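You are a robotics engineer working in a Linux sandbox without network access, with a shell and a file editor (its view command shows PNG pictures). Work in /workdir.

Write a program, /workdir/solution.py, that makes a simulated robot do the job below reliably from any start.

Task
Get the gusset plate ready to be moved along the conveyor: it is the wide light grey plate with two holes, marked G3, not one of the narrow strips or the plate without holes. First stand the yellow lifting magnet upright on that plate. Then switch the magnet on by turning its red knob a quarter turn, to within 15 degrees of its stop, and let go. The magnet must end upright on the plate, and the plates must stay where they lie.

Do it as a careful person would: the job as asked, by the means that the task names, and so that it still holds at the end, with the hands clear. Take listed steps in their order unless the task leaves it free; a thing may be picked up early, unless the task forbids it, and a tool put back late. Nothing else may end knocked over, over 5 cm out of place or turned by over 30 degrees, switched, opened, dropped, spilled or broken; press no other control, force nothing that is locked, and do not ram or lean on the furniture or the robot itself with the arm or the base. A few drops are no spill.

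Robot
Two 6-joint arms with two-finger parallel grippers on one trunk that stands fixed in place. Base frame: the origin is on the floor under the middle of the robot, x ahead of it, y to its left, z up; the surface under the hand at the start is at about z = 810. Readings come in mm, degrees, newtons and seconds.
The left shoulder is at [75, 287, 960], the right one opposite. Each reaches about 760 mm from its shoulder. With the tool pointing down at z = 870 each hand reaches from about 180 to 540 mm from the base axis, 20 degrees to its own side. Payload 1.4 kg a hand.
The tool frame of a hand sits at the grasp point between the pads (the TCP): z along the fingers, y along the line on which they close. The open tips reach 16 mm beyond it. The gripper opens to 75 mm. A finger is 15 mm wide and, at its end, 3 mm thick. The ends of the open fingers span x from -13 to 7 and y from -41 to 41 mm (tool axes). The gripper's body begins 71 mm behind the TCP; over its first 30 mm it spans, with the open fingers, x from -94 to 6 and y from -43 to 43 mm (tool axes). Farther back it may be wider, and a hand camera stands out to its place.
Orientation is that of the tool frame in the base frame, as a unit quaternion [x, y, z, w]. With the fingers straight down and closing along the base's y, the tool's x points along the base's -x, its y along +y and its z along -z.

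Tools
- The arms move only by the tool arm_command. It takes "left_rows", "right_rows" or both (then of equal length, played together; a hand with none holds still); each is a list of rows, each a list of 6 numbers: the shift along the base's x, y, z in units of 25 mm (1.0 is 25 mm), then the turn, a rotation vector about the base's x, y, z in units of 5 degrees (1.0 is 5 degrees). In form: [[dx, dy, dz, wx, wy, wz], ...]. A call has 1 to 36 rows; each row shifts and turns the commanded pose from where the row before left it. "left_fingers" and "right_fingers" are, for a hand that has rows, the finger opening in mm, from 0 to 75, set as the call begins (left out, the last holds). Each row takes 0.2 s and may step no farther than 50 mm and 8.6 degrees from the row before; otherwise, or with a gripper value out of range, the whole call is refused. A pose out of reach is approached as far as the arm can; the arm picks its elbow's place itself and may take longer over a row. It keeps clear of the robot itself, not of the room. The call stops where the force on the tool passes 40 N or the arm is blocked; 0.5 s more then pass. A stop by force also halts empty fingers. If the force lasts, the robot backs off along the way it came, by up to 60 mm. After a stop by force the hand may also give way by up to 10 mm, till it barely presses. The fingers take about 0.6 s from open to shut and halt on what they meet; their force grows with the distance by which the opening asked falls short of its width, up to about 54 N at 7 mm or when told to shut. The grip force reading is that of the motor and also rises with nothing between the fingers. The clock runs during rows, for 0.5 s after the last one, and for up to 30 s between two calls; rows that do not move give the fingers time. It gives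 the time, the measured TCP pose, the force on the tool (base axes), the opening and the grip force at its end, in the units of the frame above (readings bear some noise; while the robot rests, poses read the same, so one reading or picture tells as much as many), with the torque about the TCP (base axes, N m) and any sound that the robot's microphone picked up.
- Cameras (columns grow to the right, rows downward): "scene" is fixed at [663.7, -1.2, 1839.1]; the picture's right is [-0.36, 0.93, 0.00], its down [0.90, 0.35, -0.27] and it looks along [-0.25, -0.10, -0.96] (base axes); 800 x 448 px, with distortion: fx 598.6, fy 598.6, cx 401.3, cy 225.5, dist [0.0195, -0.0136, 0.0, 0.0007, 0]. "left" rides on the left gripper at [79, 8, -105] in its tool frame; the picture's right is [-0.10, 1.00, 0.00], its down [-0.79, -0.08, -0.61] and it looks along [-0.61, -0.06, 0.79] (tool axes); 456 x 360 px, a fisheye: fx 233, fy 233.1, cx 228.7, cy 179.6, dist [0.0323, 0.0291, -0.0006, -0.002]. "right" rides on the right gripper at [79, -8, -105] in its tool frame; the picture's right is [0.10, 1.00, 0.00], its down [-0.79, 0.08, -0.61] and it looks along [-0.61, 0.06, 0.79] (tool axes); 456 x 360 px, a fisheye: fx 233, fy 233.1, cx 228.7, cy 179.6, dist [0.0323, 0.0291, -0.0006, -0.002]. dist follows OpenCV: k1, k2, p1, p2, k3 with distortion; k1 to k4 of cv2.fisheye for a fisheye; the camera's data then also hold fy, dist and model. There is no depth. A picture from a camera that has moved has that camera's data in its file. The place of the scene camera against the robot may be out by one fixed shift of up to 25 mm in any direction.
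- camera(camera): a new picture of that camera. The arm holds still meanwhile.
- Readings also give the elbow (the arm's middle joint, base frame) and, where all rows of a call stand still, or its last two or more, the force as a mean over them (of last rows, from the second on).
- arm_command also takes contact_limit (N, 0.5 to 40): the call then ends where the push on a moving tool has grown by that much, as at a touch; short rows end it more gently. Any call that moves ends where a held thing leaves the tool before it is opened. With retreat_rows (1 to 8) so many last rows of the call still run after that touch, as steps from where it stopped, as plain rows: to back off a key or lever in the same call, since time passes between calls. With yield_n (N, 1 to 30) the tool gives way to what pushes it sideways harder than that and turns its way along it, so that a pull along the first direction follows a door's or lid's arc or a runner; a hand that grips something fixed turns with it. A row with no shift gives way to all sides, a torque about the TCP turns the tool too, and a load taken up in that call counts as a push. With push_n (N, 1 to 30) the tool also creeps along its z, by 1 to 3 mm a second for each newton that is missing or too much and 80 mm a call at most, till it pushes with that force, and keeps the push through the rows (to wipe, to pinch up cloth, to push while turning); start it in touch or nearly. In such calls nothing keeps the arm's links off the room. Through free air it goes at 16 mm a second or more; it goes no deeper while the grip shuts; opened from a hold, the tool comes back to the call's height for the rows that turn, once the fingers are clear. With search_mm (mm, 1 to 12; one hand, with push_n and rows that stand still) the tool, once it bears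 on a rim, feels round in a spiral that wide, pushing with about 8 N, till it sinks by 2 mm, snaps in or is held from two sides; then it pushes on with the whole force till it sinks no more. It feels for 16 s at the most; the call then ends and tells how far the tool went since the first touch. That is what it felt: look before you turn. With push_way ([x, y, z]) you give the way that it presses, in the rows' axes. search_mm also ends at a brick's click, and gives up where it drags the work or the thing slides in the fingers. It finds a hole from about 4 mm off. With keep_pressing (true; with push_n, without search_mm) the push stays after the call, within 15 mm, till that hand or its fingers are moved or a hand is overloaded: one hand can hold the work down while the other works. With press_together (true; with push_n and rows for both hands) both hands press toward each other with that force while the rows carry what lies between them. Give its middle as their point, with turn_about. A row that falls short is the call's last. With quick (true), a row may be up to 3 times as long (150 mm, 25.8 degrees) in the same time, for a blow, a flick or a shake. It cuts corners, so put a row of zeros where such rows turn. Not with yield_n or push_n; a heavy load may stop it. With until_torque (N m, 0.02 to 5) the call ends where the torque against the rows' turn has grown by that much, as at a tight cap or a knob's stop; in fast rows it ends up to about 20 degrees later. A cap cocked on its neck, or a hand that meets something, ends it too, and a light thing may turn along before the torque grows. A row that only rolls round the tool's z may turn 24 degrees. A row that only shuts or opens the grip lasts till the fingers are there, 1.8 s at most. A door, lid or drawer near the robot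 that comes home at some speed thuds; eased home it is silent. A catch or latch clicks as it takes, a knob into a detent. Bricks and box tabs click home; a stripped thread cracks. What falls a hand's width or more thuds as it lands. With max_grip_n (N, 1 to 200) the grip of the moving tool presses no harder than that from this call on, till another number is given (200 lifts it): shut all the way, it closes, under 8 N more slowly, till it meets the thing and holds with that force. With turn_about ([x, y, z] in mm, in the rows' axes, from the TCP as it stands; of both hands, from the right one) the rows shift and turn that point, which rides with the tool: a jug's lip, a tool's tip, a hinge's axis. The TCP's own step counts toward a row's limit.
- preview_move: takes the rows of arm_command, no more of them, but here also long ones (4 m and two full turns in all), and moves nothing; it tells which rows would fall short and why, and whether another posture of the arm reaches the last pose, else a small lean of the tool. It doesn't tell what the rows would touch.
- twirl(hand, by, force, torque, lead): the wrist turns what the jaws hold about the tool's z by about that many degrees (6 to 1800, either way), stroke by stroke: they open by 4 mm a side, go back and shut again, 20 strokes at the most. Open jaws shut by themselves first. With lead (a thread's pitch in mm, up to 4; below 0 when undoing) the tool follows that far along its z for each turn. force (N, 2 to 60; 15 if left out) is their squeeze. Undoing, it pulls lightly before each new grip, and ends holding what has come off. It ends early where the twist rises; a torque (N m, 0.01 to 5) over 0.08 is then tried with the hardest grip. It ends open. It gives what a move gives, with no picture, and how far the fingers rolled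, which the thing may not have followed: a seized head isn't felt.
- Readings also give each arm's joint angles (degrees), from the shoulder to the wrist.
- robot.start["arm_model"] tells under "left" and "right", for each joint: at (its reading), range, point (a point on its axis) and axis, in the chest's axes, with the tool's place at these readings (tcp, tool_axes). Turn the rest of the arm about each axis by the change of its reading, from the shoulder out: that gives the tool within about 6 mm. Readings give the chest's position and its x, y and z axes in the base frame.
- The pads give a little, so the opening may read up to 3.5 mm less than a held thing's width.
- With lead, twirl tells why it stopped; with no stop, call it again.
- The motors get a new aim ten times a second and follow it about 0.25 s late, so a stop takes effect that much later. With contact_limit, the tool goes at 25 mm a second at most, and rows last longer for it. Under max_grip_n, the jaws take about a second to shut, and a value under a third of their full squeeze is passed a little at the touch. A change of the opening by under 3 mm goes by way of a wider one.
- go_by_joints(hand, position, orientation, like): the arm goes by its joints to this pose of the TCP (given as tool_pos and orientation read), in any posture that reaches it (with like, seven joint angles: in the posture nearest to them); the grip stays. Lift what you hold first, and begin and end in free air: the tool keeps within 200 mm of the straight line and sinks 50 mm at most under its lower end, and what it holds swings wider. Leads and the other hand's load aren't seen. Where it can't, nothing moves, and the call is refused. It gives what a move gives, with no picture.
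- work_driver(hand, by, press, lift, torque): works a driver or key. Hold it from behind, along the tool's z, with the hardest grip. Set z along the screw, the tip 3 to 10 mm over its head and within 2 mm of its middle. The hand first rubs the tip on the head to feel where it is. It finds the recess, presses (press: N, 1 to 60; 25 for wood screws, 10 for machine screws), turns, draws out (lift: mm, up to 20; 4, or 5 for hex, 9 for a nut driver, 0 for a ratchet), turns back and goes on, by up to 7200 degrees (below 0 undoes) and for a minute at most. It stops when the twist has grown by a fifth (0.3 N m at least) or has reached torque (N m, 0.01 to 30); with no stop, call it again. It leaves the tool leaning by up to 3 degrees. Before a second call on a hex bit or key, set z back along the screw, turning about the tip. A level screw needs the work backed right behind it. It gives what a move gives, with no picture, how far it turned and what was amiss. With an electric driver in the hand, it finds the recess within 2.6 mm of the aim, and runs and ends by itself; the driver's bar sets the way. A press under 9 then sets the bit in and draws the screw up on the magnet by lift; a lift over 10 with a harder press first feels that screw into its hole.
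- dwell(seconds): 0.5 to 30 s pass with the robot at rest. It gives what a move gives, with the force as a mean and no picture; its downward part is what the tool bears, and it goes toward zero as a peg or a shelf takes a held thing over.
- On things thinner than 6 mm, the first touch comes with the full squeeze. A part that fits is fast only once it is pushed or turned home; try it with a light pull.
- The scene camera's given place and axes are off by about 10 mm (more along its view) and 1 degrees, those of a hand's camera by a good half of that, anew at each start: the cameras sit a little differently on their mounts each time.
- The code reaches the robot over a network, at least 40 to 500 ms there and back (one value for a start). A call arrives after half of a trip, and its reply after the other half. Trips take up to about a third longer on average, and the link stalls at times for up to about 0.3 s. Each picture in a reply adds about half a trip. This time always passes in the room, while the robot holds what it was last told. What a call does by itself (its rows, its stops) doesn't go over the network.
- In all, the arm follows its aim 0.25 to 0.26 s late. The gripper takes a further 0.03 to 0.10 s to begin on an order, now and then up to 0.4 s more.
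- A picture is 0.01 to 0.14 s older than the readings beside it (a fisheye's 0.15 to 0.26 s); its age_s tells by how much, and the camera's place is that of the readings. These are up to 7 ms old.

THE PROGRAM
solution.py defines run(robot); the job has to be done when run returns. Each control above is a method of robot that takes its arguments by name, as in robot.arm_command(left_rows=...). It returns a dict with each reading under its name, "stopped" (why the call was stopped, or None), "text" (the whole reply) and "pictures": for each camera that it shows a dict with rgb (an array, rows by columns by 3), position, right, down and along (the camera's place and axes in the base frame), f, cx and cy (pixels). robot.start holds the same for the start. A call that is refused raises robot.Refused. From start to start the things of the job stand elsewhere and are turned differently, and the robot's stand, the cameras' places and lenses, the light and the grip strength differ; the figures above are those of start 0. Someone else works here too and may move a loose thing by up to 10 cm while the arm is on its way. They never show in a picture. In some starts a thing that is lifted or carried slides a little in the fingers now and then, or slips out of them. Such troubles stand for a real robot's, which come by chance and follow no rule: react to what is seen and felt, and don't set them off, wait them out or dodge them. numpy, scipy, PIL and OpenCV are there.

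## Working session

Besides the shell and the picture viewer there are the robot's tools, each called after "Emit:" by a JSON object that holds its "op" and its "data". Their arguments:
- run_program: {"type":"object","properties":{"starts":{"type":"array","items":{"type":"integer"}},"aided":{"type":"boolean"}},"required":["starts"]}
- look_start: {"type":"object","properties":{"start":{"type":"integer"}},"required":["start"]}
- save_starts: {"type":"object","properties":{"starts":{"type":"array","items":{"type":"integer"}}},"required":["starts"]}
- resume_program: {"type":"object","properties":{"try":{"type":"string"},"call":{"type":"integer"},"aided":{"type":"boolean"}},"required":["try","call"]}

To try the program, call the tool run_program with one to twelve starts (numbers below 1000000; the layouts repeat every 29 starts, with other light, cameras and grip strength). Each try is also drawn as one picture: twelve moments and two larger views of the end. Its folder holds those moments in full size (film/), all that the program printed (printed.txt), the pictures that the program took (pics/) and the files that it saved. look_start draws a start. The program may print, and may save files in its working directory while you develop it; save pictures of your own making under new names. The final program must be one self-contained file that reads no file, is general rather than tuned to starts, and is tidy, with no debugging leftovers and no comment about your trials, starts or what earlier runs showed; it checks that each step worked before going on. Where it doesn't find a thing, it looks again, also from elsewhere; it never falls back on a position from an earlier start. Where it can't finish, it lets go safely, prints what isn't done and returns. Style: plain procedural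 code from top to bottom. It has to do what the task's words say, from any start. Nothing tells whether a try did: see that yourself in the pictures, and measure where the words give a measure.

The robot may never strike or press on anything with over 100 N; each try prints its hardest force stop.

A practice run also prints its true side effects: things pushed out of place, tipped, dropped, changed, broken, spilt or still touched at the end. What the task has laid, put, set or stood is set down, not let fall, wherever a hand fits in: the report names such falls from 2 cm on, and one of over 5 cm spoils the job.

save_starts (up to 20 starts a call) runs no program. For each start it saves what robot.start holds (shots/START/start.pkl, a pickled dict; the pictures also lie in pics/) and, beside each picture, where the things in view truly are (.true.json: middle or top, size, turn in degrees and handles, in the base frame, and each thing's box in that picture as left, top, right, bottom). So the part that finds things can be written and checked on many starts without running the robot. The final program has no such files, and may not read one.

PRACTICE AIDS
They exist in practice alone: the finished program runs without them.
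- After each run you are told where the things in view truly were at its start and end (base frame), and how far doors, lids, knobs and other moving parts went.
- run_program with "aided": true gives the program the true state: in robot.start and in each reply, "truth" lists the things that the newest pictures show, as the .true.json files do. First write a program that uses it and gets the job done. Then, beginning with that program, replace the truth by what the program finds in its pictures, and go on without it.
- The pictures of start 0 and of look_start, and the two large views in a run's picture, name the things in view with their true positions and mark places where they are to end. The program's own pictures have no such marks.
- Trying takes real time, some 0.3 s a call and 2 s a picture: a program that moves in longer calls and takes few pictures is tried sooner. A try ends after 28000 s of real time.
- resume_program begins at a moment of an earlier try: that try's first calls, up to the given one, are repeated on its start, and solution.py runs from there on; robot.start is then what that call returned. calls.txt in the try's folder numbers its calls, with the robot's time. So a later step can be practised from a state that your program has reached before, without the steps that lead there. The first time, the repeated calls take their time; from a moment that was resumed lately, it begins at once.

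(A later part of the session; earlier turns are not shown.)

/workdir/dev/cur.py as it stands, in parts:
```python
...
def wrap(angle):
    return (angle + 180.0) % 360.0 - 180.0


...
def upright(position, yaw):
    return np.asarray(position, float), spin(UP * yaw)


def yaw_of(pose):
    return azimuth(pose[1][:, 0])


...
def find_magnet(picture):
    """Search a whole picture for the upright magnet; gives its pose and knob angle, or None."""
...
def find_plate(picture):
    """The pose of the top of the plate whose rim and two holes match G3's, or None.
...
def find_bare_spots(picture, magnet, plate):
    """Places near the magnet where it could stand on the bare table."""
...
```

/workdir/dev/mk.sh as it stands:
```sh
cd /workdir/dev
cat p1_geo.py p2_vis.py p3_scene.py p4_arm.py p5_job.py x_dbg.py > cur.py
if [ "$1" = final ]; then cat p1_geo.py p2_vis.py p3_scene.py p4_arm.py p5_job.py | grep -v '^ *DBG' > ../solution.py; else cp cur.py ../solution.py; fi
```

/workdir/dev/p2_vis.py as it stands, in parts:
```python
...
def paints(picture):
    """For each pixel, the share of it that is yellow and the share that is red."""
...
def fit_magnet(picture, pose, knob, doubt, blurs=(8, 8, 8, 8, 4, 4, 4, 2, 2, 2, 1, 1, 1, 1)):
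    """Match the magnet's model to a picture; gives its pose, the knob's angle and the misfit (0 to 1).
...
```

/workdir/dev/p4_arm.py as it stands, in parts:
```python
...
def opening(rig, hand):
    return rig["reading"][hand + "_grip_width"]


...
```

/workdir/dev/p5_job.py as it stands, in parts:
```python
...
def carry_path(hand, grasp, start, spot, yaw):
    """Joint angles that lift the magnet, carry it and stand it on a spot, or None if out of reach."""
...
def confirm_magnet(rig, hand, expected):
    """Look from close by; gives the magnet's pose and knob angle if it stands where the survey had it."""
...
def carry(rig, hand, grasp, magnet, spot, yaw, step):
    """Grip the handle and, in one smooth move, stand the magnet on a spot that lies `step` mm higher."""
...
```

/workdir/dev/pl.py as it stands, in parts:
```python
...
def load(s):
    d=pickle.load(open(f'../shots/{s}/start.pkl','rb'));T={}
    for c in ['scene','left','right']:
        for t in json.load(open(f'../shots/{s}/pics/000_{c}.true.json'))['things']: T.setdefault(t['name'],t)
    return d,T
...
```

```bash
cd /workdir/dev; cat p3_scene.py p4_arm.py
```

```text
def shift_onto_magnet(picture, pose, knob):
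    """Shift a guess across the view to where the magnet's colours match best."""
    window = make_window(picture, pose[0] + UP * KNOB_HEIGHT, 170, 2.5)
    reach = 30
    pattern = np.float32(draw_magnet(window, pose, knob)[reach:-reach, reach:-reach])
    seen = np.float32((window["seen"] - 0.25) * window["usable"][..., None])
    best = cv2.minMaxLoc(cv2.matchTemplate(seen, pattern, cv2.TM_CCORR))[3]
    return pose[0] + window["axes"][:, :2] @ (np.subtract(best, reach) * window["pitch"]), pose[1]


def find_magnet(picture):
    """Search a whole picture for the upright magnet; gives its pose and knob angle, or None."""
    grid = level_grid(TABLE_Z + 45, 2.5)
    seen = resample(picture, picture["paints"], grid)[0]
    blobs = cv2.morphologyEx(np.uint8(seen.max(2) > 0.5), cv2.MORPH_CLOSE, np.ones((11, 11)))
    count, labels = cv2.connectedComponents(blobs)
    doubt = [30, 30, 20, 4, 4, 40, 30] if picture["fingers"] else [30, 30, 0.05, 0.05, 0.05, 40, 30]
    fits = []
    for label in range(1, count):
        yellow, red = (grid[(labels == label) & (seen[..., paint] > 0.5)] for paint in (0, 1))
        if not (250 < len(yellow) < 3500 and 8 < len(red) < 1000):
            continue
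        guess = upright(yellow.mean(0) - UP * 45, azimuth(red.mean(0) - yellow.mean(0)))
        fits += [fit_magnet(picture, guess, knob, doubt) for knob in (10, 80)]
    fits = [fit for fit in fits if fit[2] < 0.12]
    return min(fits, key=lambda fit: fit[2])[:2] if fits else None


def plate_edge():
    """Points on the plate's rim and holes, and at each the way into the metal."""
    points, inward = [], []
    for a, b, normal in PLATE_SIDES:
        points += list(np.linspace(a, b, 50))
        inward += [normal] * 50
    for hole in PLATE_HOLES:
        points += list(hole + HOLE_RADIUS * np.array(RING))
        inward += RING
    return np.array(points), np.array(inward)


def find_plate(picture):
    """The pose of the top of the plate whose rim and two holes match G3's, or None.

    Outline that shows counts for a match, outline that is in view but missing counts against it.
    """
    pitch = 2.0
    grid = level_grid(TABLE_Z + PLATE_THICKNESS, pitch)
    grey, in_view = resample(picture, np.log(picture["rgb"].min(2) + np.float32(10)), grid)
    in_view = cv2.erode(np.uint8(in_view), np.ones((13, 13)))
    points, inward = plate_edge()

    def edges(blur):
        slope = np.dstack(np.gradient(cv2.GaussianBlur(grey, (0, 0), blur))[::-1])
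        strength = np.sqrt(np.square(slope).sum(2) + (0.05 / blur) ** 2)
        return np.float32(slope * (in_view / strength)[..., None])

    def match(state, against=0.0):
        turned = spin(UP * state[2])[:2, :2].T
        cells = ((state[:2] + points @ turned * (1 + state[3] / 100) - grid[0, 0, :2]) / pitch).T[::-1]
        slope = np.column_stack([map_coordinates(fine[..., i], cells, order=1) for i in (0, 1)])
        shown = (slope * (inward @ turned)).sum(1) - against * map_coordinates(in_view, cells, order=0)
        return shown.mean() - (state[3] / 30) ** 2

    coarse, fine = np.pad(edges(2.5)[::2, ::2], ((58, 58), (58, 58), (0, 0))), edges(1.2)
    guesses = []
    for yaw in np.arange(0, 360, 3):
        turned = spin(UP * yaw)[:2, :2].T
        pattern = np.zeros((117, 117, 2), np.float32)
        cells = np.rint(points @ turned / (2 * pitch)).astype(int) + 58
        np.add.at(pattern, (cells[:, 1], cells[:, 0]), inward @ turned)
        _, score, _, (column, row) = cv2.minMaxLoc(cv2.matchTemplate(coarse, pattern, cv2.TM_CCORR))
        guesses.append((score, *grid[2 * row, 2 * column, :2], yaw, 0.0))
    fits = []
    for guess in np.array(sorted(guesses)[-10:])[:, 1:]:
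        simplex = np.vstack([guess, guess + np.diag([3, 3, 1, 1])])
        fit = minimize(lambda state: -match(state), guess, method="Nelder-Mead",
                       options=dict(initial_simplex=simplex, xatol=0.2, fatol=2e-3))
        fits.append((match(fit.x, against=0.33), *fit.x[:3]))
    merit, x, y, yaw = max(fits)
    DBG('plate score %.2f'%merit,np.array([x,y,yaw]))
    return upright([x, y, grid[0, 0, 2]], yaw) if merit > 0.22 else None


def depth_in_plate(plate, points):
    """How far inside the plate's rim points lie; below 0 they are outside."""
    local = ((points - plate[0]) @ plate[1])[..., :2]
    return np.min([(local - a) @ inward for a, _, inward in PLATE_SIDES], axis=0)


def find_bare_spots(picture, magnet, plate):
    """Places near the magnet where it could stand on the bare table."""
    pitch = 5.0
    grid = level_grid(TABLE_Z, pitch)
    blue, in_view = resample(picture, cv2.medianBlur(picture["rgb"], 11)[..., 2], grid)
    shape = np.zeros(picture["rgb"].shape[:2], np.uint8)
    corners = magnet[0] + block([-70, -55, 0], [90, 55, 130], 0) @ magnet[1].T
    cv2.fillConvexPoly(shape, cv2.convexHull(np.int32(project(picture, corners))), 1)
    hidden = resample(picture, shape, grid)[0] > 0
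    distance = np.linalg.norm(grid - magnet[0], axis=2)
    shade = blue / max(np.median(blue[in_view & (distance < 170)]), 1.0)
    bare = in_view & (((shade > 0.6) & (shade < 1.3)) | (hidden & (shade < 1.3)) | (distance < 60))
    room = cv2.distanceTransform(np.uint8(bare), cv2.DIST_L2, 5) * pitch
    spots = grid[::6, ::6][((room > 80) & (distance < 170))[::6, ::6]]
    return [spot for spot in spots if depth_in_plate(plate, spot) < -80]


# The arms. Their six angles: swing, shoulder, elbow, and the wrist's pitch, yaw and roll.

HANDS = ("left", "right")
ARM_BASE = {"left": np.array([60.0, 300.0, 960.0]), "right": np.array([60.0, -300.0, 960.0])}
JOINT_AXES = np.array([[0, 0, 1], [0, 1, 0], [0, 1, 0], [0, 1, 0], [0, 0, 1], [1, 0, 0]])
LINKS = np.array([[20, 0, 0], [0, 0, 264], [-60, 0, 245], [74, 0, 0], [0, 0, 0], [166.3, 0, -44]])
LOWEST = np.array([-120, -60, 30, -87, -85, -117])
HIGHEST = np.array([120, 112, 168, 87, 85, 117])
STIFFNESS = np.array([80, 80, 80, 10, 10, 10])  # N m a radian
FRICTION = np.array([0.2, 0.45, 0.4, 0.4, 0.3, 0.2])  # degrees by which a moving joint trails
PARKED = {"left": np.array([21, -23, 114, 70, 0, 0]), "right": np.array([-21, -23, 114, 70, 0, 0])}
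SAFE_Z = TABLE_Z + 185


def arm_pose(hand, angles):
    """The tool's pose, and the lever (mm) that a weight in the fingers has on each joint."""
    position, axes, joints = ARM_BASE[hand], np.eye(3), []
    for axis, link, angle in zip(JOINT_AXES, LINKS, angles - np.array([0, 0, 0, 90, 0, 0])):
        joints.append((position, axes @ axis))
        axes = axes @ spin(axis * angle)
        position = position + axes @ link
    levers = np.array([np.cross(axis, position - point)[2] for point, axis in joints])
    return (position, axes @ spin([0, 90, 0])), levers


def arm_angles(hand, pose):
    """The angles for a tool pose, or for arrays of poses. Out of reach, the elbow is straight."""
    position, axes = pose
    wrist = position + axes @ [LINKS[5, 2], 0, -LINKS[5, 0]] - ARM_BASE[hand]
    swing = np.arctan2(wrist[..., 1], wrist[..., 0])
    cos, sin = np.cos(swing)[..., None], np.sin(swing)[..., None]
    outward = cos * axes[..., 0, :] + sin * axes[..., 1, :]
    sideways = cos * axes[..., 1, :] - sin * axes[..., 0, :]
    pitch = np.arctan2(-axes[..., 2, 2], outward[..., 2])
    yaw = np.arcsin(np.clip(sideways[..., 2], -1, 1))
    top = np.sin(pitch)[..., None] * outward + np.cos(pitch)[..., None] * axes[..., 2, :]
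    roll = np.arctan2(top[..., 1], -top[..., 0])
    out = np.hypot(wrist[..., 0], wrist[..., 1]) - LINKS[0, 0] - LINKS[3, 0] * np.cos(pitch)
    up = wrist[..., 2] + LINKS[3, 0] * np.sin(pitch)
    upper, fore = length(LINKS[1]), length(LINKS[2])
    bend = np.arccos(np.clip((out ** 2 + up ** 2 - upper ** 2 - fore ** 2) / (2 * upper * fore), -1, 1))
    shoulder = np.arctan2(out, up) - np.arctan2(fore * np.sin(bend), upper + fore * np.cos(bend))
    elbow = bend - np.arctan2(LINKS[2, 0], LINKS[2, 2])
    return np.degrees(np.stack([swing, shoulder, elbow, pitch + np.pi / 2 - shoulder - elbow, yaw, roll], -1))


def strain(hand, pose, spare=0.0):
    """0 for an easy pose, more near the joints' ends, and endless within `spare` degrees of them."""
    angles = arm_angles(hand, pose)
    room = np.minimum(angles - LOWEST, HIGHEST - angles)
    return np.where(room < spare, np.inf, 3 * np.maximum(0, 1 - room / 30) ** 2).sum(-1)


def tool_pose(rig, hand):
    reading = rig["reading"]
    return np.array(reading[hand + "_tool_pos"]), Rotation.from_quat(reading[hand + "_orientation"]).as_matrix()


def opening(rig, hand):
    return rig["reading"][hand + "_grip_width"]


def set_fingers(rig, hand, width, force=200):
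    rig["reading"] = rig["robot"].arm_command(
        max_grip_n=force, **{hand + "_rows": [[0] * 6], hand + "_fingers": float(width)})
    unfinished = opening(rig, hand) < width - 4 if width else rig["reading"][hand + "_grasp_force"] < 10
    if unfinished:
        rig["reading"] = rig["robot"].dwell(seconds=1.0)


def follow(rig, hand, path, loads=None):
    """Go through a list of joint angles, aiming beyond them by what the load and friction take away.

    `loads` are the weights (N) that the hand bears along the path. Tells whether the hand got to the end.
    """
    path = [arm_angles(hand, tool_pose(rig, hand))] + [np.clip(angles, LOWEST, HIGHEST) for angles in path]
    loads = np.zeros(len(path)) if loads is None else [0.0, *loads]
    lead, aims = rig[hand]["lead"], []
    for before, angles, load in zip(path[:1] + path, path, loads):
        friction = FRICTION * (1 + load / 10)
        lead = np.clip(lead + 2 * (angles - before), -friction, friction)
        sag = np.degrees(load * arm_pose(hand, angles)[1] / 1000 / STIFFNESS)
        aims.append(arm_pose(hand, angles + lead + sag)[0])
    rows = []
    for before, after in zip(aims, aims[1:]):
        row = np.concatenate([(after[0] - before[0]) / 25, spin_between(before[1], after[1]) / 5])
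        parts = int(max(length(row[:3]) / 1.95, length(row[3:]) / 1.7)) + 1
        rows += [(row / parts).tolist()] * parts
    for first in range(0, len(rows), 36):
        rig["reading"] = rig["robot"].arm_command(**{hand + "_rows": rows[first:first + 36]})
        if rig["reading"]["stopped"]:
            break
    reached = tool_pose(rig, hand)
    rig[hand]["lead"] = np.clip(lead + path[-1] - arm_angles(hand, reached), -FRICTION, FRICTION)
    DBG('follow', hand, len(rows), 'err', reached[0] - arm_pose(hand, path[-1])[0][0], arm_angles(hand, reached) - path[-1], 'load', max(loads), 'F', rig['reading'][hand + '_force'], 'w', opening(rig, hand))
    return not rig["reading"]["stopped"] and length(reached[0] - arm_pose(hand, path[-1])[0][0]) < 35


def eased(count):
    """Shares of the way, one a row, for a move that starts and ends gently."""
    return (1 - np.cos(np.linspace(0, np.pi, int(count) + 3)[1:])) / 2


def glide(rig, hand, goal, pace=15.0):
    """Move the tool in a straight line, by about `pace` mm a row."""
    position, axes = tool_pose(rig, hand)
    shift, turn = goal[0] - position, spin_between(axes, goal[1])
    shares = eased(max(length(shift), 3 * length(turn)) / pace)
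    return follow(rig, hand, [arm_angles(hand, (position + s * shift, spin(s * turn) @ axes)) for s in shares])


def settle(rig, hand, goal, within):
    """Glide to a pose, and correct until the reading is close to it."""
    for _ in range(4):
        if not glide(rig, hand, goal):
            return False
        if length(tool_pose(rig, hand)[0] - goal[0]) < within:
            break
    return True


def travel(rig, hand, goal):
    """Take the empty hand to a pose, above the height of the magnet."""
    start = tool_pose(rig, hand)
    if start[0][2] < SAFE_Z - 20 and not glide(rig, hand, raised(start, SAFE_Z - start[0][2]), 22):
        return False
    above = raised(goal, max(0.0, SAFE_Z - goal[0][2]))
    first, last = arm_angles(hand, tool_pose(rig, hand)), arm_angles(hand, above)
    path = []
    for share in eased(max(length(above[0] - start[0]) / 28, np.abs(last - first).max() / 5)):
        pose = arm_pose(hand, first + share * (last - first))[0]
        path.append(arm_angles(hand, raised(pose, max(0.0, SAFE_Z - pose[0][2]))))
    return follow(rig, hand, path) and (goal[0][2] > SAFE_Z - 5 or glide(rig, hand, goal))


def park(rig, hand):
    home = arm_pose(hand, PARKED[hand])[0]
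    return length(tool_pose(rig, hand)[0] - home[0]) < 30 or travel(rig, hand, home)


# Looking

def take_picture(rig, camera):
    """A new picture, with the camera's place corrected and the magnet's colours marked."""
    picture = dict(rig["robot"].camera(camera=camera)["pictures"][camera], fingers=[])
    if camera == "scene":
        picture["position"] = picture["position"] + rig["scene_shift"]
    else:
        position, axes = tool_pose(rig, camera)
        picture["position"] = picture["position"] + axes @ rig[camera]["mount"]
        finger = np.vstack([FINGER_EDGE, FINGER_ROOT]) - [0, (OPEN - opening(rig, camera)) / 2, 0]
        picture["fingers"] = [position + finger @ axes.T, position + (finger * MIRROR) @ axes.T]
    picture["paints"] = paints(picture)
    return picture


def calibrate(rig, hand, first):
    """Settle where a hand's camera sits, from two pictures with different things behind the fingers."""
    second = find_mount(take_picture(rig, hand), tool_pose(rig, hand))
    DBG('mount', hand, first, second)
    if length(first[0] - second[0]) < 3:
        rig[hand]["mount"] = (first[0] + second[0]) / 2
    else:
        rig[hand]["mount"] = max(first, second, key=lambda found: found[1])[0]


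def look_at_magnet(rig, hand, pose, knob, roughly=False):
    """The magnet's pose and knob angle as a hand sees them, or None if it isn't about where expected."""
    picture = take_picture(rig, hand)
    fits = []
    if not roughly:
        fits.append(fit_magnet(picture, pose, knob, [10, 10, 10, 2, 2, 3, 20]))
    if roughly or fits[0][2] > 0.04:
        guess = shift_onto_magnet(picture, pose, knob)
        fits += [fit_magnet(picture, guess, angle, [30, 30, 30, 4, 4, 20, 30]) for angle in (5, 45, 85)]
    pose, knob, misfit = min(fits, key=lambda fit: fit[2])
    DBG_LOOK(rig, hand, pose, knob, misfit)
    return (pose, knob) if misfit < 0.1 else None


def survey(rig):
    """With the hands out of the way, find the magnet, the plate and bare places on the table."""
    for hand in HANDS:
        park(rig, hand)
    picture = take_picture(rig, "scene")
    magnet, sighted = find_magnet(picture), rig.pop("sighted", None)
    if magnet is not None and sighted is not None:
        shift = (sighted - magnet[0][0]) * [1, 1, 0]
        if length(rig["scene_shift"] + shift) < 70:
            rig["scene_shift"] = rig["scene_shift"] + shift
            picture["position"] = picture["position"] + shift
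            magnet = (magnet[0][0] + shift, magnet[0][1]), magnet[1]
    plate = find_plate(picture)
    for hand, position, toward in (("right", [400, -270, 1090], 10), ("left", [340, 180, 1060], -15),
                                   ("right", [350, -150, 1060], 25), ("left", [430, 60, 1090], -35)):
        if magnet is not None and plate is not None:
            break
        if travel(rig, hand, (np.array(position, float), pointing(toward, 72))):
            close_up, overview = take_picture(rig, hand), take_picture(rig, "scene")
            magnet = magnet or find_magnet(overview) or find_magnet(close_up)
            plate = plate or find_plate(overview) or find_plate(close_up)
        park(rig, hand)
    if magnet is None or plate is None:
        return magnet and magnet[0], plate, []
    return magnet[0], plate, find_bare_spots(picture, magnet[0], plate)
```

```bash
cd /workdir/dev; cat p5_job.py x_dbg.py
```

```text
# Planning. A grasp is a tool pose in the magnet's frame.

WEIGHT = 13.0  # N
CARRY_HEIGHT = 34.0
CARRY_ROWS = np.arange(1, 37)
CARRY_WAY = np.interp(CARRY_ROWS, [7, 9, 25, 27], [0, 0.06, 0.94, 1])
CARRY_RISE = np.interp(CARRY_ROWS, [4, 7, 27, 31], [0, CARRY_HEIGHT, CARRY_HEIGHT, 0])
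CARRY_LOAD = np.interp(CARRY_ROWS, [0, 4, 31, 32, 36], [0, WEIGHT, WEIGHT, 0.9 * WEIGHT, 0])
WIDEST_TURN = 130
LEANS = list(itertools.product((180, 0), (25, 32, 40, 48, 56, 65, 75, 85), (-40, -26, -13, 0, 13, 26, 40)))
GRASPS = [chain((HANDLE, spin([side, 0, 0])), (-heading(toward) * 7 - UP * 7, pointing(toward, dip)))
          for toward, dip, side in LEANS]
GRASP_COSTS = np.array([((dip - 60) / 24) ** 2 + 3 * (dip < 30) + (side / 20) ** 2 + 0.3 * (toward == 0)
                        for toward, dip, side in LEANS])
MOVE_COST = 3.5


def lookout(grasp):
    """Where the hand stands to look at the magnet before and after a grasp of its handle."""
    position = grasp[0] + grasp[1] @ [50, 0, -85]
    return np.array([position[0], position[1], SAFE_Z - TABLE_Z]), grasp[1]


def knob_grasp(roll, flat=False):
    """The slanted hand at the knob, rolled about its axis; with `flat` the pads keep clear of the hub."""
    return chain((UP * KNOB_HEIGHT, spin(KNOB_AXIS * roll)), (np.array([80 if flat else 73, 0, 2]), pointing(180, 45)))


def strains(hand, spots, yaws, grasps, spare):
    """The strain of each grasp, with the magnet standing on each spot at each yaw."""
    turns = np.array([spin(UP * yaw) for yaw in yaws])
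    positions = np.einsum("yij,gj->ygi", turns, [g[0] for g in grasps]) + np.array(spots)[:, None, None]
    return strain(hand, (positions, np.einsum("yij,gjk->ygik", turns, [g[1] for g in grasps])), spare)


def handle_costs(hand, spots, yaws):
    stages = (GRASPS, [raised(g, CARRY_HEIGHT) for g in GRASPS], [lookout(g) for g in GRASPS])
    return np.max([strains(hand, spots, yaws, grasps, 6) for grasps in stages], 0) + GRASP_COSTS / 2


def knob_costs(hand, spots, yaws, spare):
    grasps = [knob_grasp(-35), knob_grasp(35), backed(knob_grasp(0), 130)]
    return strains(hand, spots, yaws, grasps, spare).max(-1)


def goal_costs(plate, spots, yaws, spare):
    """How badly each spot and yaw suits: the whole foot on the plate, near its middle, the knob in reach."""
    feet = np.array(spots)[:, None, None] + np.array([FOOT @ spin(UP * yaw).T for yaw in yaws])
    rim = depth_in_plate(plate, feet).min(-1)
    off_middle = np.linalg.norm((np.array(spots) - plate[0])[:, :2], axis=1)[:, None]
    reach = np.min([knob_costs(hand, spots, yaws, spare) for hand in HANDS], 0)
    return np.where(rim > 4 + 2 * spare, off_middle / 8 + np.maximum(0, 30 - rim) / 8 + reach, np.inf)


def carry_path(hand, grasp, start, spot, yaw):
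    """Joint angles that lift the magnet, carry it and stand it on a spot, or None if out of reach."""
    turn = wrap(yaw - yaw_of(start))
    path = [chain(upright(start[0] + way * (spot - start[0]) + UP * rise, yaw_of(start) + way * turn), grasp)
            for way, rise in zip(CARRY_WAY, CARRY_RISE)]
    if all(np.isfinite(strain(hand, pose)) for pose in path):
        return [arm_angles(hand, pose) for pose in path]
    return None


def plate_spots(plate):
    grid = np.mgrid[-100:101:20, -100:101:20, 0:1].reshape(3, -1).T + plate[0]
    return list(grid[depth_in_plate(plate, grid) > 42])


def plan_move(magnet, plate, bare_spots):
    """The next move of the magnet: (hand, grasp, spot, yaw), or None.

    Where no single grasp gets it onto the plate with its knob toward a hand, the move turns it on the table.
    """
    spots = plate_spots(plate) + bare_spots + [magnet[0]]
    yaws = np.arange(0, 360, 15)
    handling = {hand: handle_costs(hand, spots, yaws) for hand in HANDS}
    detour = np.linalg.norm(np.array(spots) - magnet[0], axis=1)[:, None] / 150
    detour[-1] += 1.0
    rest = goal_costs(plate, spots, yaws, 6)
    for _ in range(2):
        onward = [(cost + (cost + rest[..., None]).min((0, 1))).min(-1) for cost in handling.values()]
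        rest = np.minimum(rest, MOVE_COST + detour + np.min(onward, 0))
    totals = np.array([handle_costs(hand, [magnet[0]], [yaw_of(magnet)]) + handling[hand] + rest[..., None]
                       for hand in HANDS])
    totals[:, :, np.abs(wrap(yaws - yaw_of(magnet))) > WIDEST_TURN] = np.inf
    for index in np.argsort(totals, axis=None)[:500]:
        h, s, y, g = np.unravel_index(index, totals.shape)
        if np.isfinite(totals[h, s, y, g]) and carry_path(HANDS[h], GRASPS[g], magnet, spots[s], yaws[y]):
            DBG('plan', HANDS[h], LEANS[g], magnet[0], '%.0f ->' % yaw_of(magnet), spots[s], yaws[y], 'plate', plate[0], 'cost %.1f rest %.1f' % (totals[h, s, y, g], rest[s, y]))
            return HANDS[h], GRASPS[g], spots[s], yaws[y]
    return None


def well_placed(magnet, plate, slack):
    """Whether the magnet is on the plate with its knob in reach, within `slack` of as central as can be."""
    if not np.isfinite(goal_costs(plate, [magnet[0]], [yaw_of(magnet)], 0)).all():
        return False
    spots = plate_spots(plate)
    best = spots[goal_costs(plate, spots, np.arange(0, 360, 15), 6).min(1).argmin()]
    return length((magnet[0] - plate[0])[:2]) < length(best - plate[0]) + slack


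# Moving the magnet

def holds_handle(rig, hand):
    return 9 < opening(rig, hand) < 24


def confirm_magnet(rig, hand, expected):
    """Look from close by; gives the magnet's pose and knob angle if it stands where the survey had it."""
    seen = look_at_magnet(rig, hand, expected, rig["knob"], roughly=True)
    if seen is None:
        return None
    rig["sighted"] = seen[0][0]
    moved = length((seen[0][0] - expected[0])[:2]) > 28 or abs(wrap(yaw_of(seen[0]) - yaw_of(expected))) > 15
    return None if moved else seen


def handle_pose(magnet, grasp):
    """The tool's pose for a grasp. The handle is round, so the magnet's seen tilt is left out of the axes."""
    return chain(magnet, grasp)[0], spin(UP * yaw_of(magnet)) @ grasp[1]


def close_in(rig, hand, seen, aim, within):
    """Bring the tool to the pose `aim(magnet)`, looking again after each move; None if the magnet got away."""
    for _ in range(4):
        before = seen[0]
        if not settle(rig, hand, aim(before), 0.7 * within):
            return None
        seen = look_at_magnet(rig, hand, *seen)
        if seen is None or length(seen[0][0] - before[0]) > 25:
            return None
        miss = length(tool_pose(rig, hand)[0] - aim(seen[0])[0])
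        if miss < within:
            break
    return seen if miss < 2.5 * within else None


def withdraw(rig, hand):
    """Draw the open fingers back from the magnet."""
    glide(rig, hand, raised(backed(tool_pose(rig, hand), 65), 10))


def carry(rig, hand, grasp, magnet, spot, yaw, step):
    """Grip the handle and, in one smooth move, stand the magnet on a spot that lies `step` mm higher."""
    set_fingers(rig, hand, 0)
    start = upright(tool_pose(rig, hand)[0] - spin(UP * yaw_of(magnet)) @ grasp[0], yaw_of(magnet))
    path = carry_path(hand, grasp, start, np.array([spot[0], spot[1], start[0][2] + step]), yaw)
    if path is not None and holds_handle(rig, hand):
        follow(rig, hand, path, CARRY_LOAD)
        DBG_HELD(rig, hand, upright([spot[0], spot[1], start[0][2] + step], yaw))
        if not holds_handle(rig, hand):
            print("The magnet slipped out of the fingers; looking for it again.")
    set_fingers(rig, hand, OPEN)


def move_magnet(rig, magnet, hand, grasp, spot, yaw):
    """Carry out one planned move. What came of it is left to the next survey."""
    if not travel(rig, hand, chain(magnet, lookout(grasp))):
        return
    seen = confirm_magnet(rig, hand, magnet)
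    if seen is None:
        return
    spot = spot + (seen[0][0] - magnet[0]) * [1, 1, 0]
    if carry_path(hand, grasp, seen[0], spot, yaw) is None:
        return
    del rig["sighted"]
    seen = close_in(rig, hand, seen, lambda pose: backed(handle_pose(pose, grasp), 40), 10)
    seen = seen and close_in(rig, hand, seen, lambda pose: handle_pose(pose, grasp), 3.5)
    if seen is not None:
        carry(rig, hand, grasp, seen[0], spot, yaw, spot[2] - magnet[0][2])
    withdraw(rig, hand)


# Switching it on

def stroke(rig, hand, seen, at_knob):
    """Grip the knob's wing, turn it by about 30 degrees and let go; gives what the hand sees then, or None.

    The jaws take the wing by its ends while it lies rather level, and by its faces once it is steep,
    so the hand never rolls far enough to meet the plate.
    """
    flat = seen[1] > 50
    grasp = knob_grasp(seen[1] - 90 if flat else max(seen[1] - 28, -8), flat)
    if flat or not at_knob:
        if at_knob:
            glide(rig, hand, backed(tool_pose(rig, hand), 45))
        set_fingers(rig, hand, 48 if flat else OPEN)
        seen = close_in(rig, hand, seen, lambda pose: chain(pose, backed(grasp, 48)), 8)
    seen = seen and close_in(rig, hand, seen, lambda pose: chain(pose, grasp), 3.5)
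    if seen is None:
        return None
    set_fingers(rig, hand, 0, force=20)
    angle = min(93 - seen[1], 40 if flat else 31) if opening(rig, hand) > 6 else 0.0
    position, axes = tool_pose(rig, hand)
    glide(rig, hand, (position, spin(seen[0][1] @ KNOB_AXIS * angle) @ axes))
    rig["knob"] = min(seen[1] + angle, 90)
    set_fingers(rig, hand, 48 if flat else 58)
    return look_at_magnet(rig, hand, seen[0], rig["knob"])


def switch_on(rig, magnet):
    """Turn the knob to its stop; tells whether it is seen there after the hand has drawn back."""
    hand = min(HANDS, key=lambda hand: knob_costs(hand, [magnet[0]], [yaw_of(magnet)], 0).item())
    if not travel(rig, hand, chain(magnet, backed(knob_grasp(0), 130))):
        return False
    seen = confirm_magnet(rig, hand, magnet)
    if seen is None or tilt_of(seen[0]) > 15:
        return False
    del rig["sighted"]
    for count in range(6):
        if seen is None or seen[1] > 85:
            break
        seen = stroke(rig, hand, seen, count > 0)
    withdraw(rig, hand)
    set_fingers(rig, hand, OPEN)
    seen = seen and look_at_magnet(rig, hand, *seen)
    if seen is not None:
        rig["knob"] = seen[1]
    return seen is not None and seen[1] > 81


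# The job

def do_job(rig):
    """Survey, do the next step and survey again, until all is done; gives what isn't done, or None."""
    mounts = {hand: find_mount(rig["reading"]["pictures"][hand], tool_pose(rig, hand)) for hand in HANDS}
    for hand in HANDS:
        park(rig, hand)
        calibrate(rig, hand, mounts[hand])
    switched_on, misses = False, 0
    for step in itertools.count():
        magnet, plate, bare_spots = survey(rig)
        if magnet is None or plate is None:
            misses += 1
            if misses < 3:
                continue
            missing = "the upright magnet" if magnet is None else "plate G3"
            return f"{missing} was not found, so the magnet is not known to stand on G3 switched on"
        on_plate = depth_in_plate(plate, magnet[0] + FOOT @ magnet[1].T).min() > 0
        magnet = upright([*magnet[0][:2], TABLE_Z + on_plate * PLATE_THICKNESS], yaw_of(magnet))
        DBG('survey', magnet[0], '%.0f' % yaw_of(magnet), plate[0], 'shift', rig['scene_shift'], 'on', on_plate)
        if switched_on:
            return None if on_plate else "the magnet is switched on but does not stand wholly on the plate"
        may_lift = rig["knob"] < 20
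        content = well_placed(magnet, plate, 30 if step < 8 else np.inf)
        move = plan_move(magnet, plate, bare_spots) if may_lift and not content else None
        if step >= 18 or (move is None and not well_placed(magnet, plate, np.inf)):
            return "the magnet is not switched on" + ("" if on_plate else " and does not stand on the plate")
        if move is None:
            switched_on = switch_on(rig, magnet)
        else:
            move_magnet(rig, magnet, *move)


def run(robot):
    rig = dict(robot=robot, reading=robot.start, scene_shift=np.zeros(3), knob=0.0)
    for hand in HANDS:
        rig[hand] = dict(mount=np.zeros(3), lead=np.zeros(6))
    try:
        undone = do_job(rig)
    except robot.Refused as refusal:
        undone = f"a command was refused ({refusal}), so the magnet is not known to stand on G3 switched on"
        for hand in HANDS:
            with contextlib.suppress(robot.Refused):
                set_fingers(rig, hand, OPEN)
                park(rig, hand)
    print("Done: the magnet stands on plate G3 and is switched on." if undone is None else f"Not done: {undone}.")


import pickle
np.set_printoptions(precision=1,suppress=True,linewidth=250)
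LOG=[];LAST={};OUT=[]
def DBG(*a): OUT.append(' '.join(['%5.1f'%LAST.get('clock',0)]+[' '.join(str(x).split()) for x in a]))
def _tr(n): return next((t for t in LAST.get('truth',[]) if t['name']==n),None)
def DBG_LOOK(rig,h,M,k,e):
    m=_tr('lifting magnet');kk=_tr('magnet knob');T=chain(undo(M),tool_pose(rig,h))
    LOG.append(('fit',dict(hand=h,pose=M,knob=k,e=e,mount=rig[h]['mount']),None))
    DBG('  look',M[0]+M[1][:,2]*63,'yaw %.0f'%yaw_of(M),'tilt %.0f knob %.0f fit %.3f'%(tilt_of(M),k,e),'tcp in M',T[0],*(['| true',m['centre'],wrap(m['yaw']-90),m['tilt'],kk and kk['now']] if m else []))
def DBG_HELD(rig,h,M):
    DBG('aimed',M[0],'%.0f'%yaw_of(M))
    if holds_handle(rig,h): look_at_magnet(rig,h,M,0)
_run=run
def run(robot):
    class P:
        start=robot.start;Refused=robot.Refused
        def __getattr__(s,n):
            def f(**kw):
                r=getattr(robot,n)(**kw);LOG.append((n,kw,r));LAST.update(r)
                if n!='camera':
                    x=[l for l in r['text'].split('\n') if not l.startswith(('left_','right_','clock','chest','stops so far')) and 'allow' not in l]
                    if x or r['stopped']: DBG('!!',r['stopped'],x)
                    for h in HANDS:
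                        if h+'_fingers' in kw: DBG('fingers',h,kw[h+'_fingers'],r[h+'_grip_width'],r[h+'_grasp_force'],r[h+'_tool_pos'])
                return r
            return f
    LOG.append(('start',{},robot.start))
    try: _run(P())
    finally:
        pickle.dump(LOG,open('log.pkl','wb'));open('dbg.txt','w').write('\n'.join(OUT)+'\n')
```

```bash
cd /workdir/dev; cp -r /workdir/dev /workdir/dev_bak_$(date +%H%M) 2>/dev/null; cat t_scene.py t_fit.py rep.py; ls; ls ../shots | head -50
```

```text
from pl import *
import time
np.set_printoptions(precision=1,suppress=True,linewidth=200)
for s in range(40):
    d,T=load(s);pic=dict(d['pictures']['scene'],fingers=[]);pic['paints']=paints(pic['rgb']);t=time.time()
    print(s,end=' ')
    m=find_magnet(pic);p=find_plate(pic,.3);M=T['lifting magnet'];G=T['two-hole gusset plate']
    if m is None: print('NO MAGNET');continue
    e=fit_magnet(pic,*m,[30,30,.05,.05,.05,40,30],(1,))[2]
    em=(m[0][0]-M['centre'])[:2];ep=(p[0]-G['centre'])[:2]
    print('mag',em,'%.0f knob %.0f fit %.3f'%(wrap(yaw_of(m[0])-M['yaw']+90),m[1],e),'plate-mag',ep-em,'%.0f'%wrap(yaw_of(p)-G['yaw']),'spots',len(find_bare_spots(pic,m[0],p)),'%.1fs'%(time.time()-t),end='')
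    rgb=pic['rgb'].copy();mask=np.zeros(rgb.shape[:2],np.uint8);cv2.fillConvexPoly(mask,np.int32(project(pic,p[0]+np.c_[PLATE_CORNERS*1.1,np.zeros(4)]@p[1].T)),1)
    find_plate(dict(pic,rgb=cv2.inpaint(rgb,mask,3,cv2.INPAINT_TELEA)),.3);print()
from pl import *
import glob,pickle,sys,cur
from multiprocessing import Pool
src=open('p2_vis.py').read();a=src.index('def paints');b=src.index('def make_window')
V=[]
for t,f in ((28,25),(18,16),(12,12)):
    g=dict(vars(cur));exec(src[a:b].replace('paint > 28','paint > %d'%t).replace('full, 25','full, %d'%f),g);V.append(g['paints'])
def one(p):
    cv2.setNumThreads(1)
    L=pickle.load(open(p+'/log.pkl','rb'));o=[];r=L[0][2]
    for n,kw,x in L[1:]:
        if n in('arm_command','dwell'): r=x
        if n=='camera': c=x
        if n=='fit' and kw['e']>.04:
            class R:
                def camera(s,camera): return c
            h=kw['hand'];pic=take_picture({'robot':R(),'reading':r,h:dict(mount=kw['mount'])},h);res=[]
            for f in V:
                pic['paints']=f(pic);M,k,e=fit_magnet(pic,kw['pose'],kw['knob'],[10,10,10,2,2,3,20]);res.append('%.3f %.0f %s'%(e,k,chain(undo(M),tool_pose(dict(reading=r),h))[0]))
            o.append((p[8:],r['clock'],*res))
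    return o
for o in Pool(4).map(one,sorted(glob.glob('../runs/009_*')+glob.glob('../runs/010_*'))):
    for x in o: print(*x,sep=' | ')
import sys,glob,re,numpy as np
for p in sorted(glob.glob('../runs/'+sys.argv[1]+'_start*'),key=lambda p:int(p.split('start')[1])):
    print('==',p[8:]);last=None;prev='';fits=[]
    for l in open(p+'/dbg.txt'):
        l=l.rstrip()
        if 'look [' in l:
            fits.append(float(re.search(r'fit ([\d.]+)',l)[1]))
            if fits[-1]>.06: print('  BADFIT',l[:120])
        m=re.search(r'true (\[.*?\]) (\S+) (\S+)',l)
        if m:
            c=np.array(eval(m[1]))
            if last is not None and np.linalg.norm(c-last)>2.1 and 'aimed' not in prev or m[3]!='0': print('  MOVED',l[:6],last,c,'tilt',m[3],l[l.index('tcp'):l.index('|')])
            last=c
        if '!!' in l and "None ['heard: click']" not in l: print('  ',l[:200])
        if ' plan ' in l: print('  ',l.split(' plate')[0])
        if 'mount' in l:
            x=[float(v) for v in re.findall(r'-?\d+\.\d*',l.replace('float64',''))][1:]
            if np.linalg.norm(np.subtract(x[:3],x[4:7]))>2.5 or min(x[3],x[7])<.4: print('  ',l[:18],np.round(x,2))
        if 'plate score' in l and float(l.split()[3])<.7: print('  ',l)
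        prev=l
    print('   surveys',open(p+'/dbg.txt').read().count('survey'),'maxfit',max(fits or [0]))
blk.py
c.png
cmdlog.py
crop.py
cur.py
d.png
e1.py
e2.py
e3.py
fit0.py
fric.py
k1.py
lib.py
m0.png
m1.png
m2.png
m3.png
mk.sh
mos.py
mv.py
o.txt
p1_geo.py
p2_vis.py
p3_scene.py
p4_arm.py
p5_job.py
pics_at.py
pl.py
rep.py
summ.py
t2.py
t3.py
t4.py
t5.py
t_crop.py
t_fit.py
t_plan.py
t_scene.py
tilt.py
tips.py
tips2.py
x_base.py
x_dbg.py
0
1
10
11
12
13
14
15
16
17
18
19
2
20
21
22
23
24
25
26
27
28
29
3
30
31
32
33
34
35
36
37
38
39
4
5
6
7
8
9
```

```bash
cd /workdir/dev; python - <<'E'
import re
def sub(f,a,b):
    s=open(f).read(); assert s.count(a)==1,(f,a,s.count(a)); open(f,'w').write(s.replace(a,b))
sub('p2_vis.py','paint > 28','paint > 18')
sub('p2_vis.py','full, 25','full, 16')
sub('p4_arm.py','misfit < 0.1 else','misfit < 0.13 else')
sub('p5_job.py','if opening(rig, hand) > 6 else 0.0','if 6 < opening(rig, hand) < 50 else 0.0')
sub('p5_job.py','''def carry(rig, hand, grasp, magnet, spot, yaw, step):
    """Grip the handle and, in one smooth move, stand the magnet on a spot that lies `step` mm higher."""''','''def carry(rig, hand, grasp, magnet, shift, yaw):
    """Grip the handle and, in one smooth move, stand the magnet `shift` away at a new yaw."""''')
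sub('p5_job.py','np.array([spot[0], spot[1], start[0][2] + step]), yaw)','start[0] + shift, yaw)')
sub('p5_job.py','upright([spot[0], spot[1], start[0][2] + step], yaw)','upright(start[0] + shift, yaw)')
sub('p5_job.py','''    seen = confirm_magnet(rig, hand, magnet)
    if seen is None:
        return
    spot = spot + (seen[0][0] - magnet[0]) * [1, 1, 0]
    if carry_path(hand, grasp, seen[0], spot, yaw) is None:
        return
''','''    seen, shift = confirm_magnet(rig, hand, magnet), spot - magnet[0]
    if seen is None or carry_path(hand, grasp, seen[0], seen[0][0] + shift, yaw) is None:
        return
''')
sub('p5_job.py','carry(rig, hand, grasp, seen[0], spot, yaw, spot[2] - magnet[0][2])','carry(rig, hand, grasp, seen[0], shift, yaw)')
E
sh mk.sh
cat pl.py
cat > t_scene.py <<'E'
from pl import *
import time,cur
from multiprocessing import Pool
np.set_printoptions(precision=1,suppress=True,linewidth=200)
def one(s):
    cv2.setNumThreads(1)
    d,T=load(s);pic=dict(d['pictures']['scene'],fingers=[]);pic['paints']=paints(pic);t=time.time()
    m=find_magnet(pic);p=find_plate(pic);M=T['lifting magnet'];G=T['two-hole gusset plate']
    if m is None or p is None: return (s,'NO MAGNET' if m is None else 'NO PLATE')
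    e=fit_magnet(pic,*m,[30,30,.05,.05,.05,40,30],(1,))[2]
    em=(m[0][0]-M['centre'])[:2];ep=(p[0]-G['centre'])[:2]
    return (s,'mag',em,'%.0f knob %.0f fit %.3f'%(wrap(yaw_of(m[0])-M['yaw']+90),m[1],e),'plate-mag',ep-em,'%.0f'%wrap(yaw_of(p)-G['yaw']),'spots',len(find_bare_spots(pic,m[0],p)))
for o in Pool(4).map(one,range(40)): print(*o)
E
python t_scene.py | grep -v 'plate score'
```

```text
from cur import *
import pickle,json
def load(s):
    d=pickle.load(open(f'../shots/{s}/start.pkl','rb'));T={}
    for c in ['scene','left','right']:
        for t in json.load(open(f'../shots/{s}/pics/000_{c}.true.json'))['things']: T.setdefault(t['name'],t)
    return d,T
if __name__=='__main__':
  np.set_printoptions(precision=1,suppress=True,linewidth=200)
  ims=[];A=[]
  for s in(0,2,17,19,20,22,16,5):
    d,T=load(s);g=T['two-hole gusset plate'];pic=d['pictures']['scene']
    gr=np.dstack(np.meshgrid(np.arange(-230,230.),np.arange(-170,170.),[3.])).reshape(340,460,3)
    im,_=resample(pic,pic['rgb'],g['centre']+gr@spin(UP*g['yaw']).T)
    gy=im[...,0];t=(np.median(gy[150:190,200:260])+np.median(gy))/2
    cs,h=cv2.findContours((gy>t).astype(np.uint8),cv2.RETR_CCOMP,1);c=max(cs,key=cv2.contourArea)
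    q=cv2.approxPolyDP(c,12,True)[:,0].astype(float);c=c[:,0].astype(float);L=[]
    for a,b in zip(q,np.roll(q,-1,0)):
        u=unit(b-a);n=np.array([u[1],-u[0]]);m=(abs((c-a)@n)<7)&((c-a)@u>12)&((c-b)@u<-12)
        vx,vy,x,y=cv2.fitLine(c[m].astype(np.float32),cv2.DIST_L2,0,.01,.01).ravel();L.append(np.cross([x,y,1],[x+vx*100,y+vy*100,1]))
    q=np.array([np.cross(a,b) for a,b in zip(L,L[1:]+L[:1])]);q=q[:,:2]/q[:,2:]
    mid=(q.min(0)+q.max(0))/2;q-=mid;q=q[np.argsort((np.arctan2(q[:,1],q[:,0])+.7)%(2*np.pi))]
    H=[cv2.minEnclosingCircle(c) for c in cs if 200<cv2.contourArea(c)<700 and cv2.contourArea(c)>.7*np.pi*cv2.minEnclosingCircle(c)[1]**2]
    print(s,mid-[230,170],q.ravel(),sorted([tuple(np.r_[np.array(c)-mid,r].round(1).tolist()) for c,r in H]));ims.append(im);A.append(q)
  q=np.mean(A,0);print(q);m=cv2.moments(q.astype(np.float32));print(m['m10']/m['m00'],m['m01']/m['m00'])
  cv2.imwrite('c.png',np.vstack([np.hstack(ims[:3]),np.hstack(ims[3:6])])[...,::-1])
0 mag [-17.3  -3.7] 1 knob 2 fit 0.011 plate-mag [ 1.5 -6.9] 1 spots 59
1 mag [-16.3   2.9] 1 knob -8 fit 0.013 plate-mag [0.4 3.2] 0 spots 31
2 mag [-1.6  8.9] 1 knob 4 fit 0.007 plate-mag [ 3.9 -1.5] 1 spots 47
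3 mag [-1.9  4.4] -1 knob -0 fit 0.022 plate-mag [-0.9 -0.8] -0 spots 34
4 mag [-8.9  5.7] -0 knob -2 fit 0.016 plate-mag [ 5.7 -7.7] 0 spots 40
5 mag [-26.9   2.8] 0 knob 3 fit 0.014 plate-mag [ 0.6 -6.5] -0 spots 37
6 mag [ -9.5 -13.1] -0 knob 6 fit 0.012 plate-mag [-0.6 -6. ] -1 spots 38
7 mag [15.4 14.8] -0 knob 46 fit 0.034 plate-mag [ 1.6 -5.8] -1 spots 11
8 mag [-25.9  18. ] -1 knob -10 fit 0.035 plate-mag [-9.8  2.5] -1 spots 37
9 mag [-18.8 -14.2] -0 knob 10 fit 0.028 plate-mag [-9.8 -6.8] -2 spots 39
10 mag [-7.1 24.4] 0 knob 2 fit 0.011 plate-mag [ 1.1 -3.8] 0 spots 30
11 mag [  2.2 -14.3] -0 knob -4 fit 0.023 plate-mag [0.3 0. ] -1 spots 38
12 mag [-17.5  -6.9] 1 knob 6 fit 0.008 plate-mag [ 6.6 -6. ] -0 spots 49
13 mag [-20.1   8.4] 2 knob -2 fit 0.019 plate-mag [  7.7 -11.4] -0 spots 34
14 mag [30.5 27.3] 0 knob 2 fit 0.013 plate-mag [  1. -20.] -1 spots 36
15 mag [-11.5  -2.1] -0 knob 4 fit 0.009 plate-mag [ 4.6 -3.5] -0 spots 33
16 mag [-12.6  11.7] -0 knob 1 fit 0.023 plate-mag [  0.7 -11.4] -1 spots 26
17 mag [2.4 8. ] -0 knob -2 fit 0.006 plate-mag [-0.8 -4.8] -0 spots 22
18 mag [-2.6 17.7] 0 knob 3 fit 0.011 plate-mag [ 2.7 -6.5] -0 spots 33
19 mag [ 14.  -11.4] 0 knob 12 fit 0.006 plate-mag [ 4.2 -5. ] 0 spots 39
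20 mag [  1.7 -10.3] -1 knob 13 fit 0.014 plate-mag [-3.9 -2.2] -1 spots 45
21 mag [-13.9  14.6] 1 knob 2 fit 0.016 plate-mag [  4.4 -13.6] 1 spots 45
22 mag [16.5 18.5] 1 knob 7 fit 0.009 plate-mag [ 2.9 -9.5] 1 spots 35
23 mag [ -1.5 -16.6] 0 knob 12 fit 0.009 plate-mag [-0.1 -9. ] -0 spots 50
24 mag [  5.9 -20.7] 0 knob 8 fit 0.010 plate-mag [ 4.1 -8.3] 1 spots 41
25 mag [-9.  -6.3] -0 knob 4 fit 0.013 plate-mag [ -6.2 -10.1] -1 spots 44
26 mag [-3.8 16.9] 0 knob 0 fit 0.010 plate-mag [ 8.1 -3.4] 1 spots 52
27 mag [-22.2  -3.5] 1 knob 6 fit 0.012 plate-mag [  5.3 -13.7] 0 spots 37
28 mag [ 4.8 -1.3] -1 knob 5 fit 0.029 plate-mag [ 0.3 -1.2] -1 spots 46
29 mag [14.9 19.8] -0 knob 26 fit 0.008 plate-mag [-1.5 -5. ] -0 spots 49
30 mag [ 6.8 26.2] -0 knob 3 fit 0.031 plate-mag [  1. -10.] -1 spots 36
31 mag [6.2 6.8] 1 knob 7 fit 0.017 plate-mag [ 3.7 -2.9] 1 spots 49
32 mag [12.8  5.3] 1 knob 5 fit 0.009 plate-mag [ 5.9 -7.4] 0 spots 41
33 mag [16.4 24. ] 1 knob 9 fit 0.048 plate-mag [ 10.8 -18.3] 0 spots 20
34 mag [ 9.3 11. ] -0 knob 1 fit 0.005 plate-mag [ 1.  -4.7] -0 spots 41
35 mag [-19.1  25.3] -0 knob 5 fit 0.013 plate-mag [ 4.1 -8.1] -0 spots 35
36 mag [-11.1  -9.2] -0 knob 36 fit 0.020 plate-mag [-3.  -0.5] -1 spots 23
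37 mag [-0.2  7.5] 0 knob 10 fit 0.011 plate-mag [ 4.9 -8.1] -0 spots 37
38 mag [-1.2  1.5] 1 knob 4 fit 0.015 plate-mag [-0.1 -6.4] -0 spots 46
39 mag [-11.8  -9.7] 0 knob 5 fit 0.011 plate-mag [ 1.6 -3.8] 0 spots 29
```

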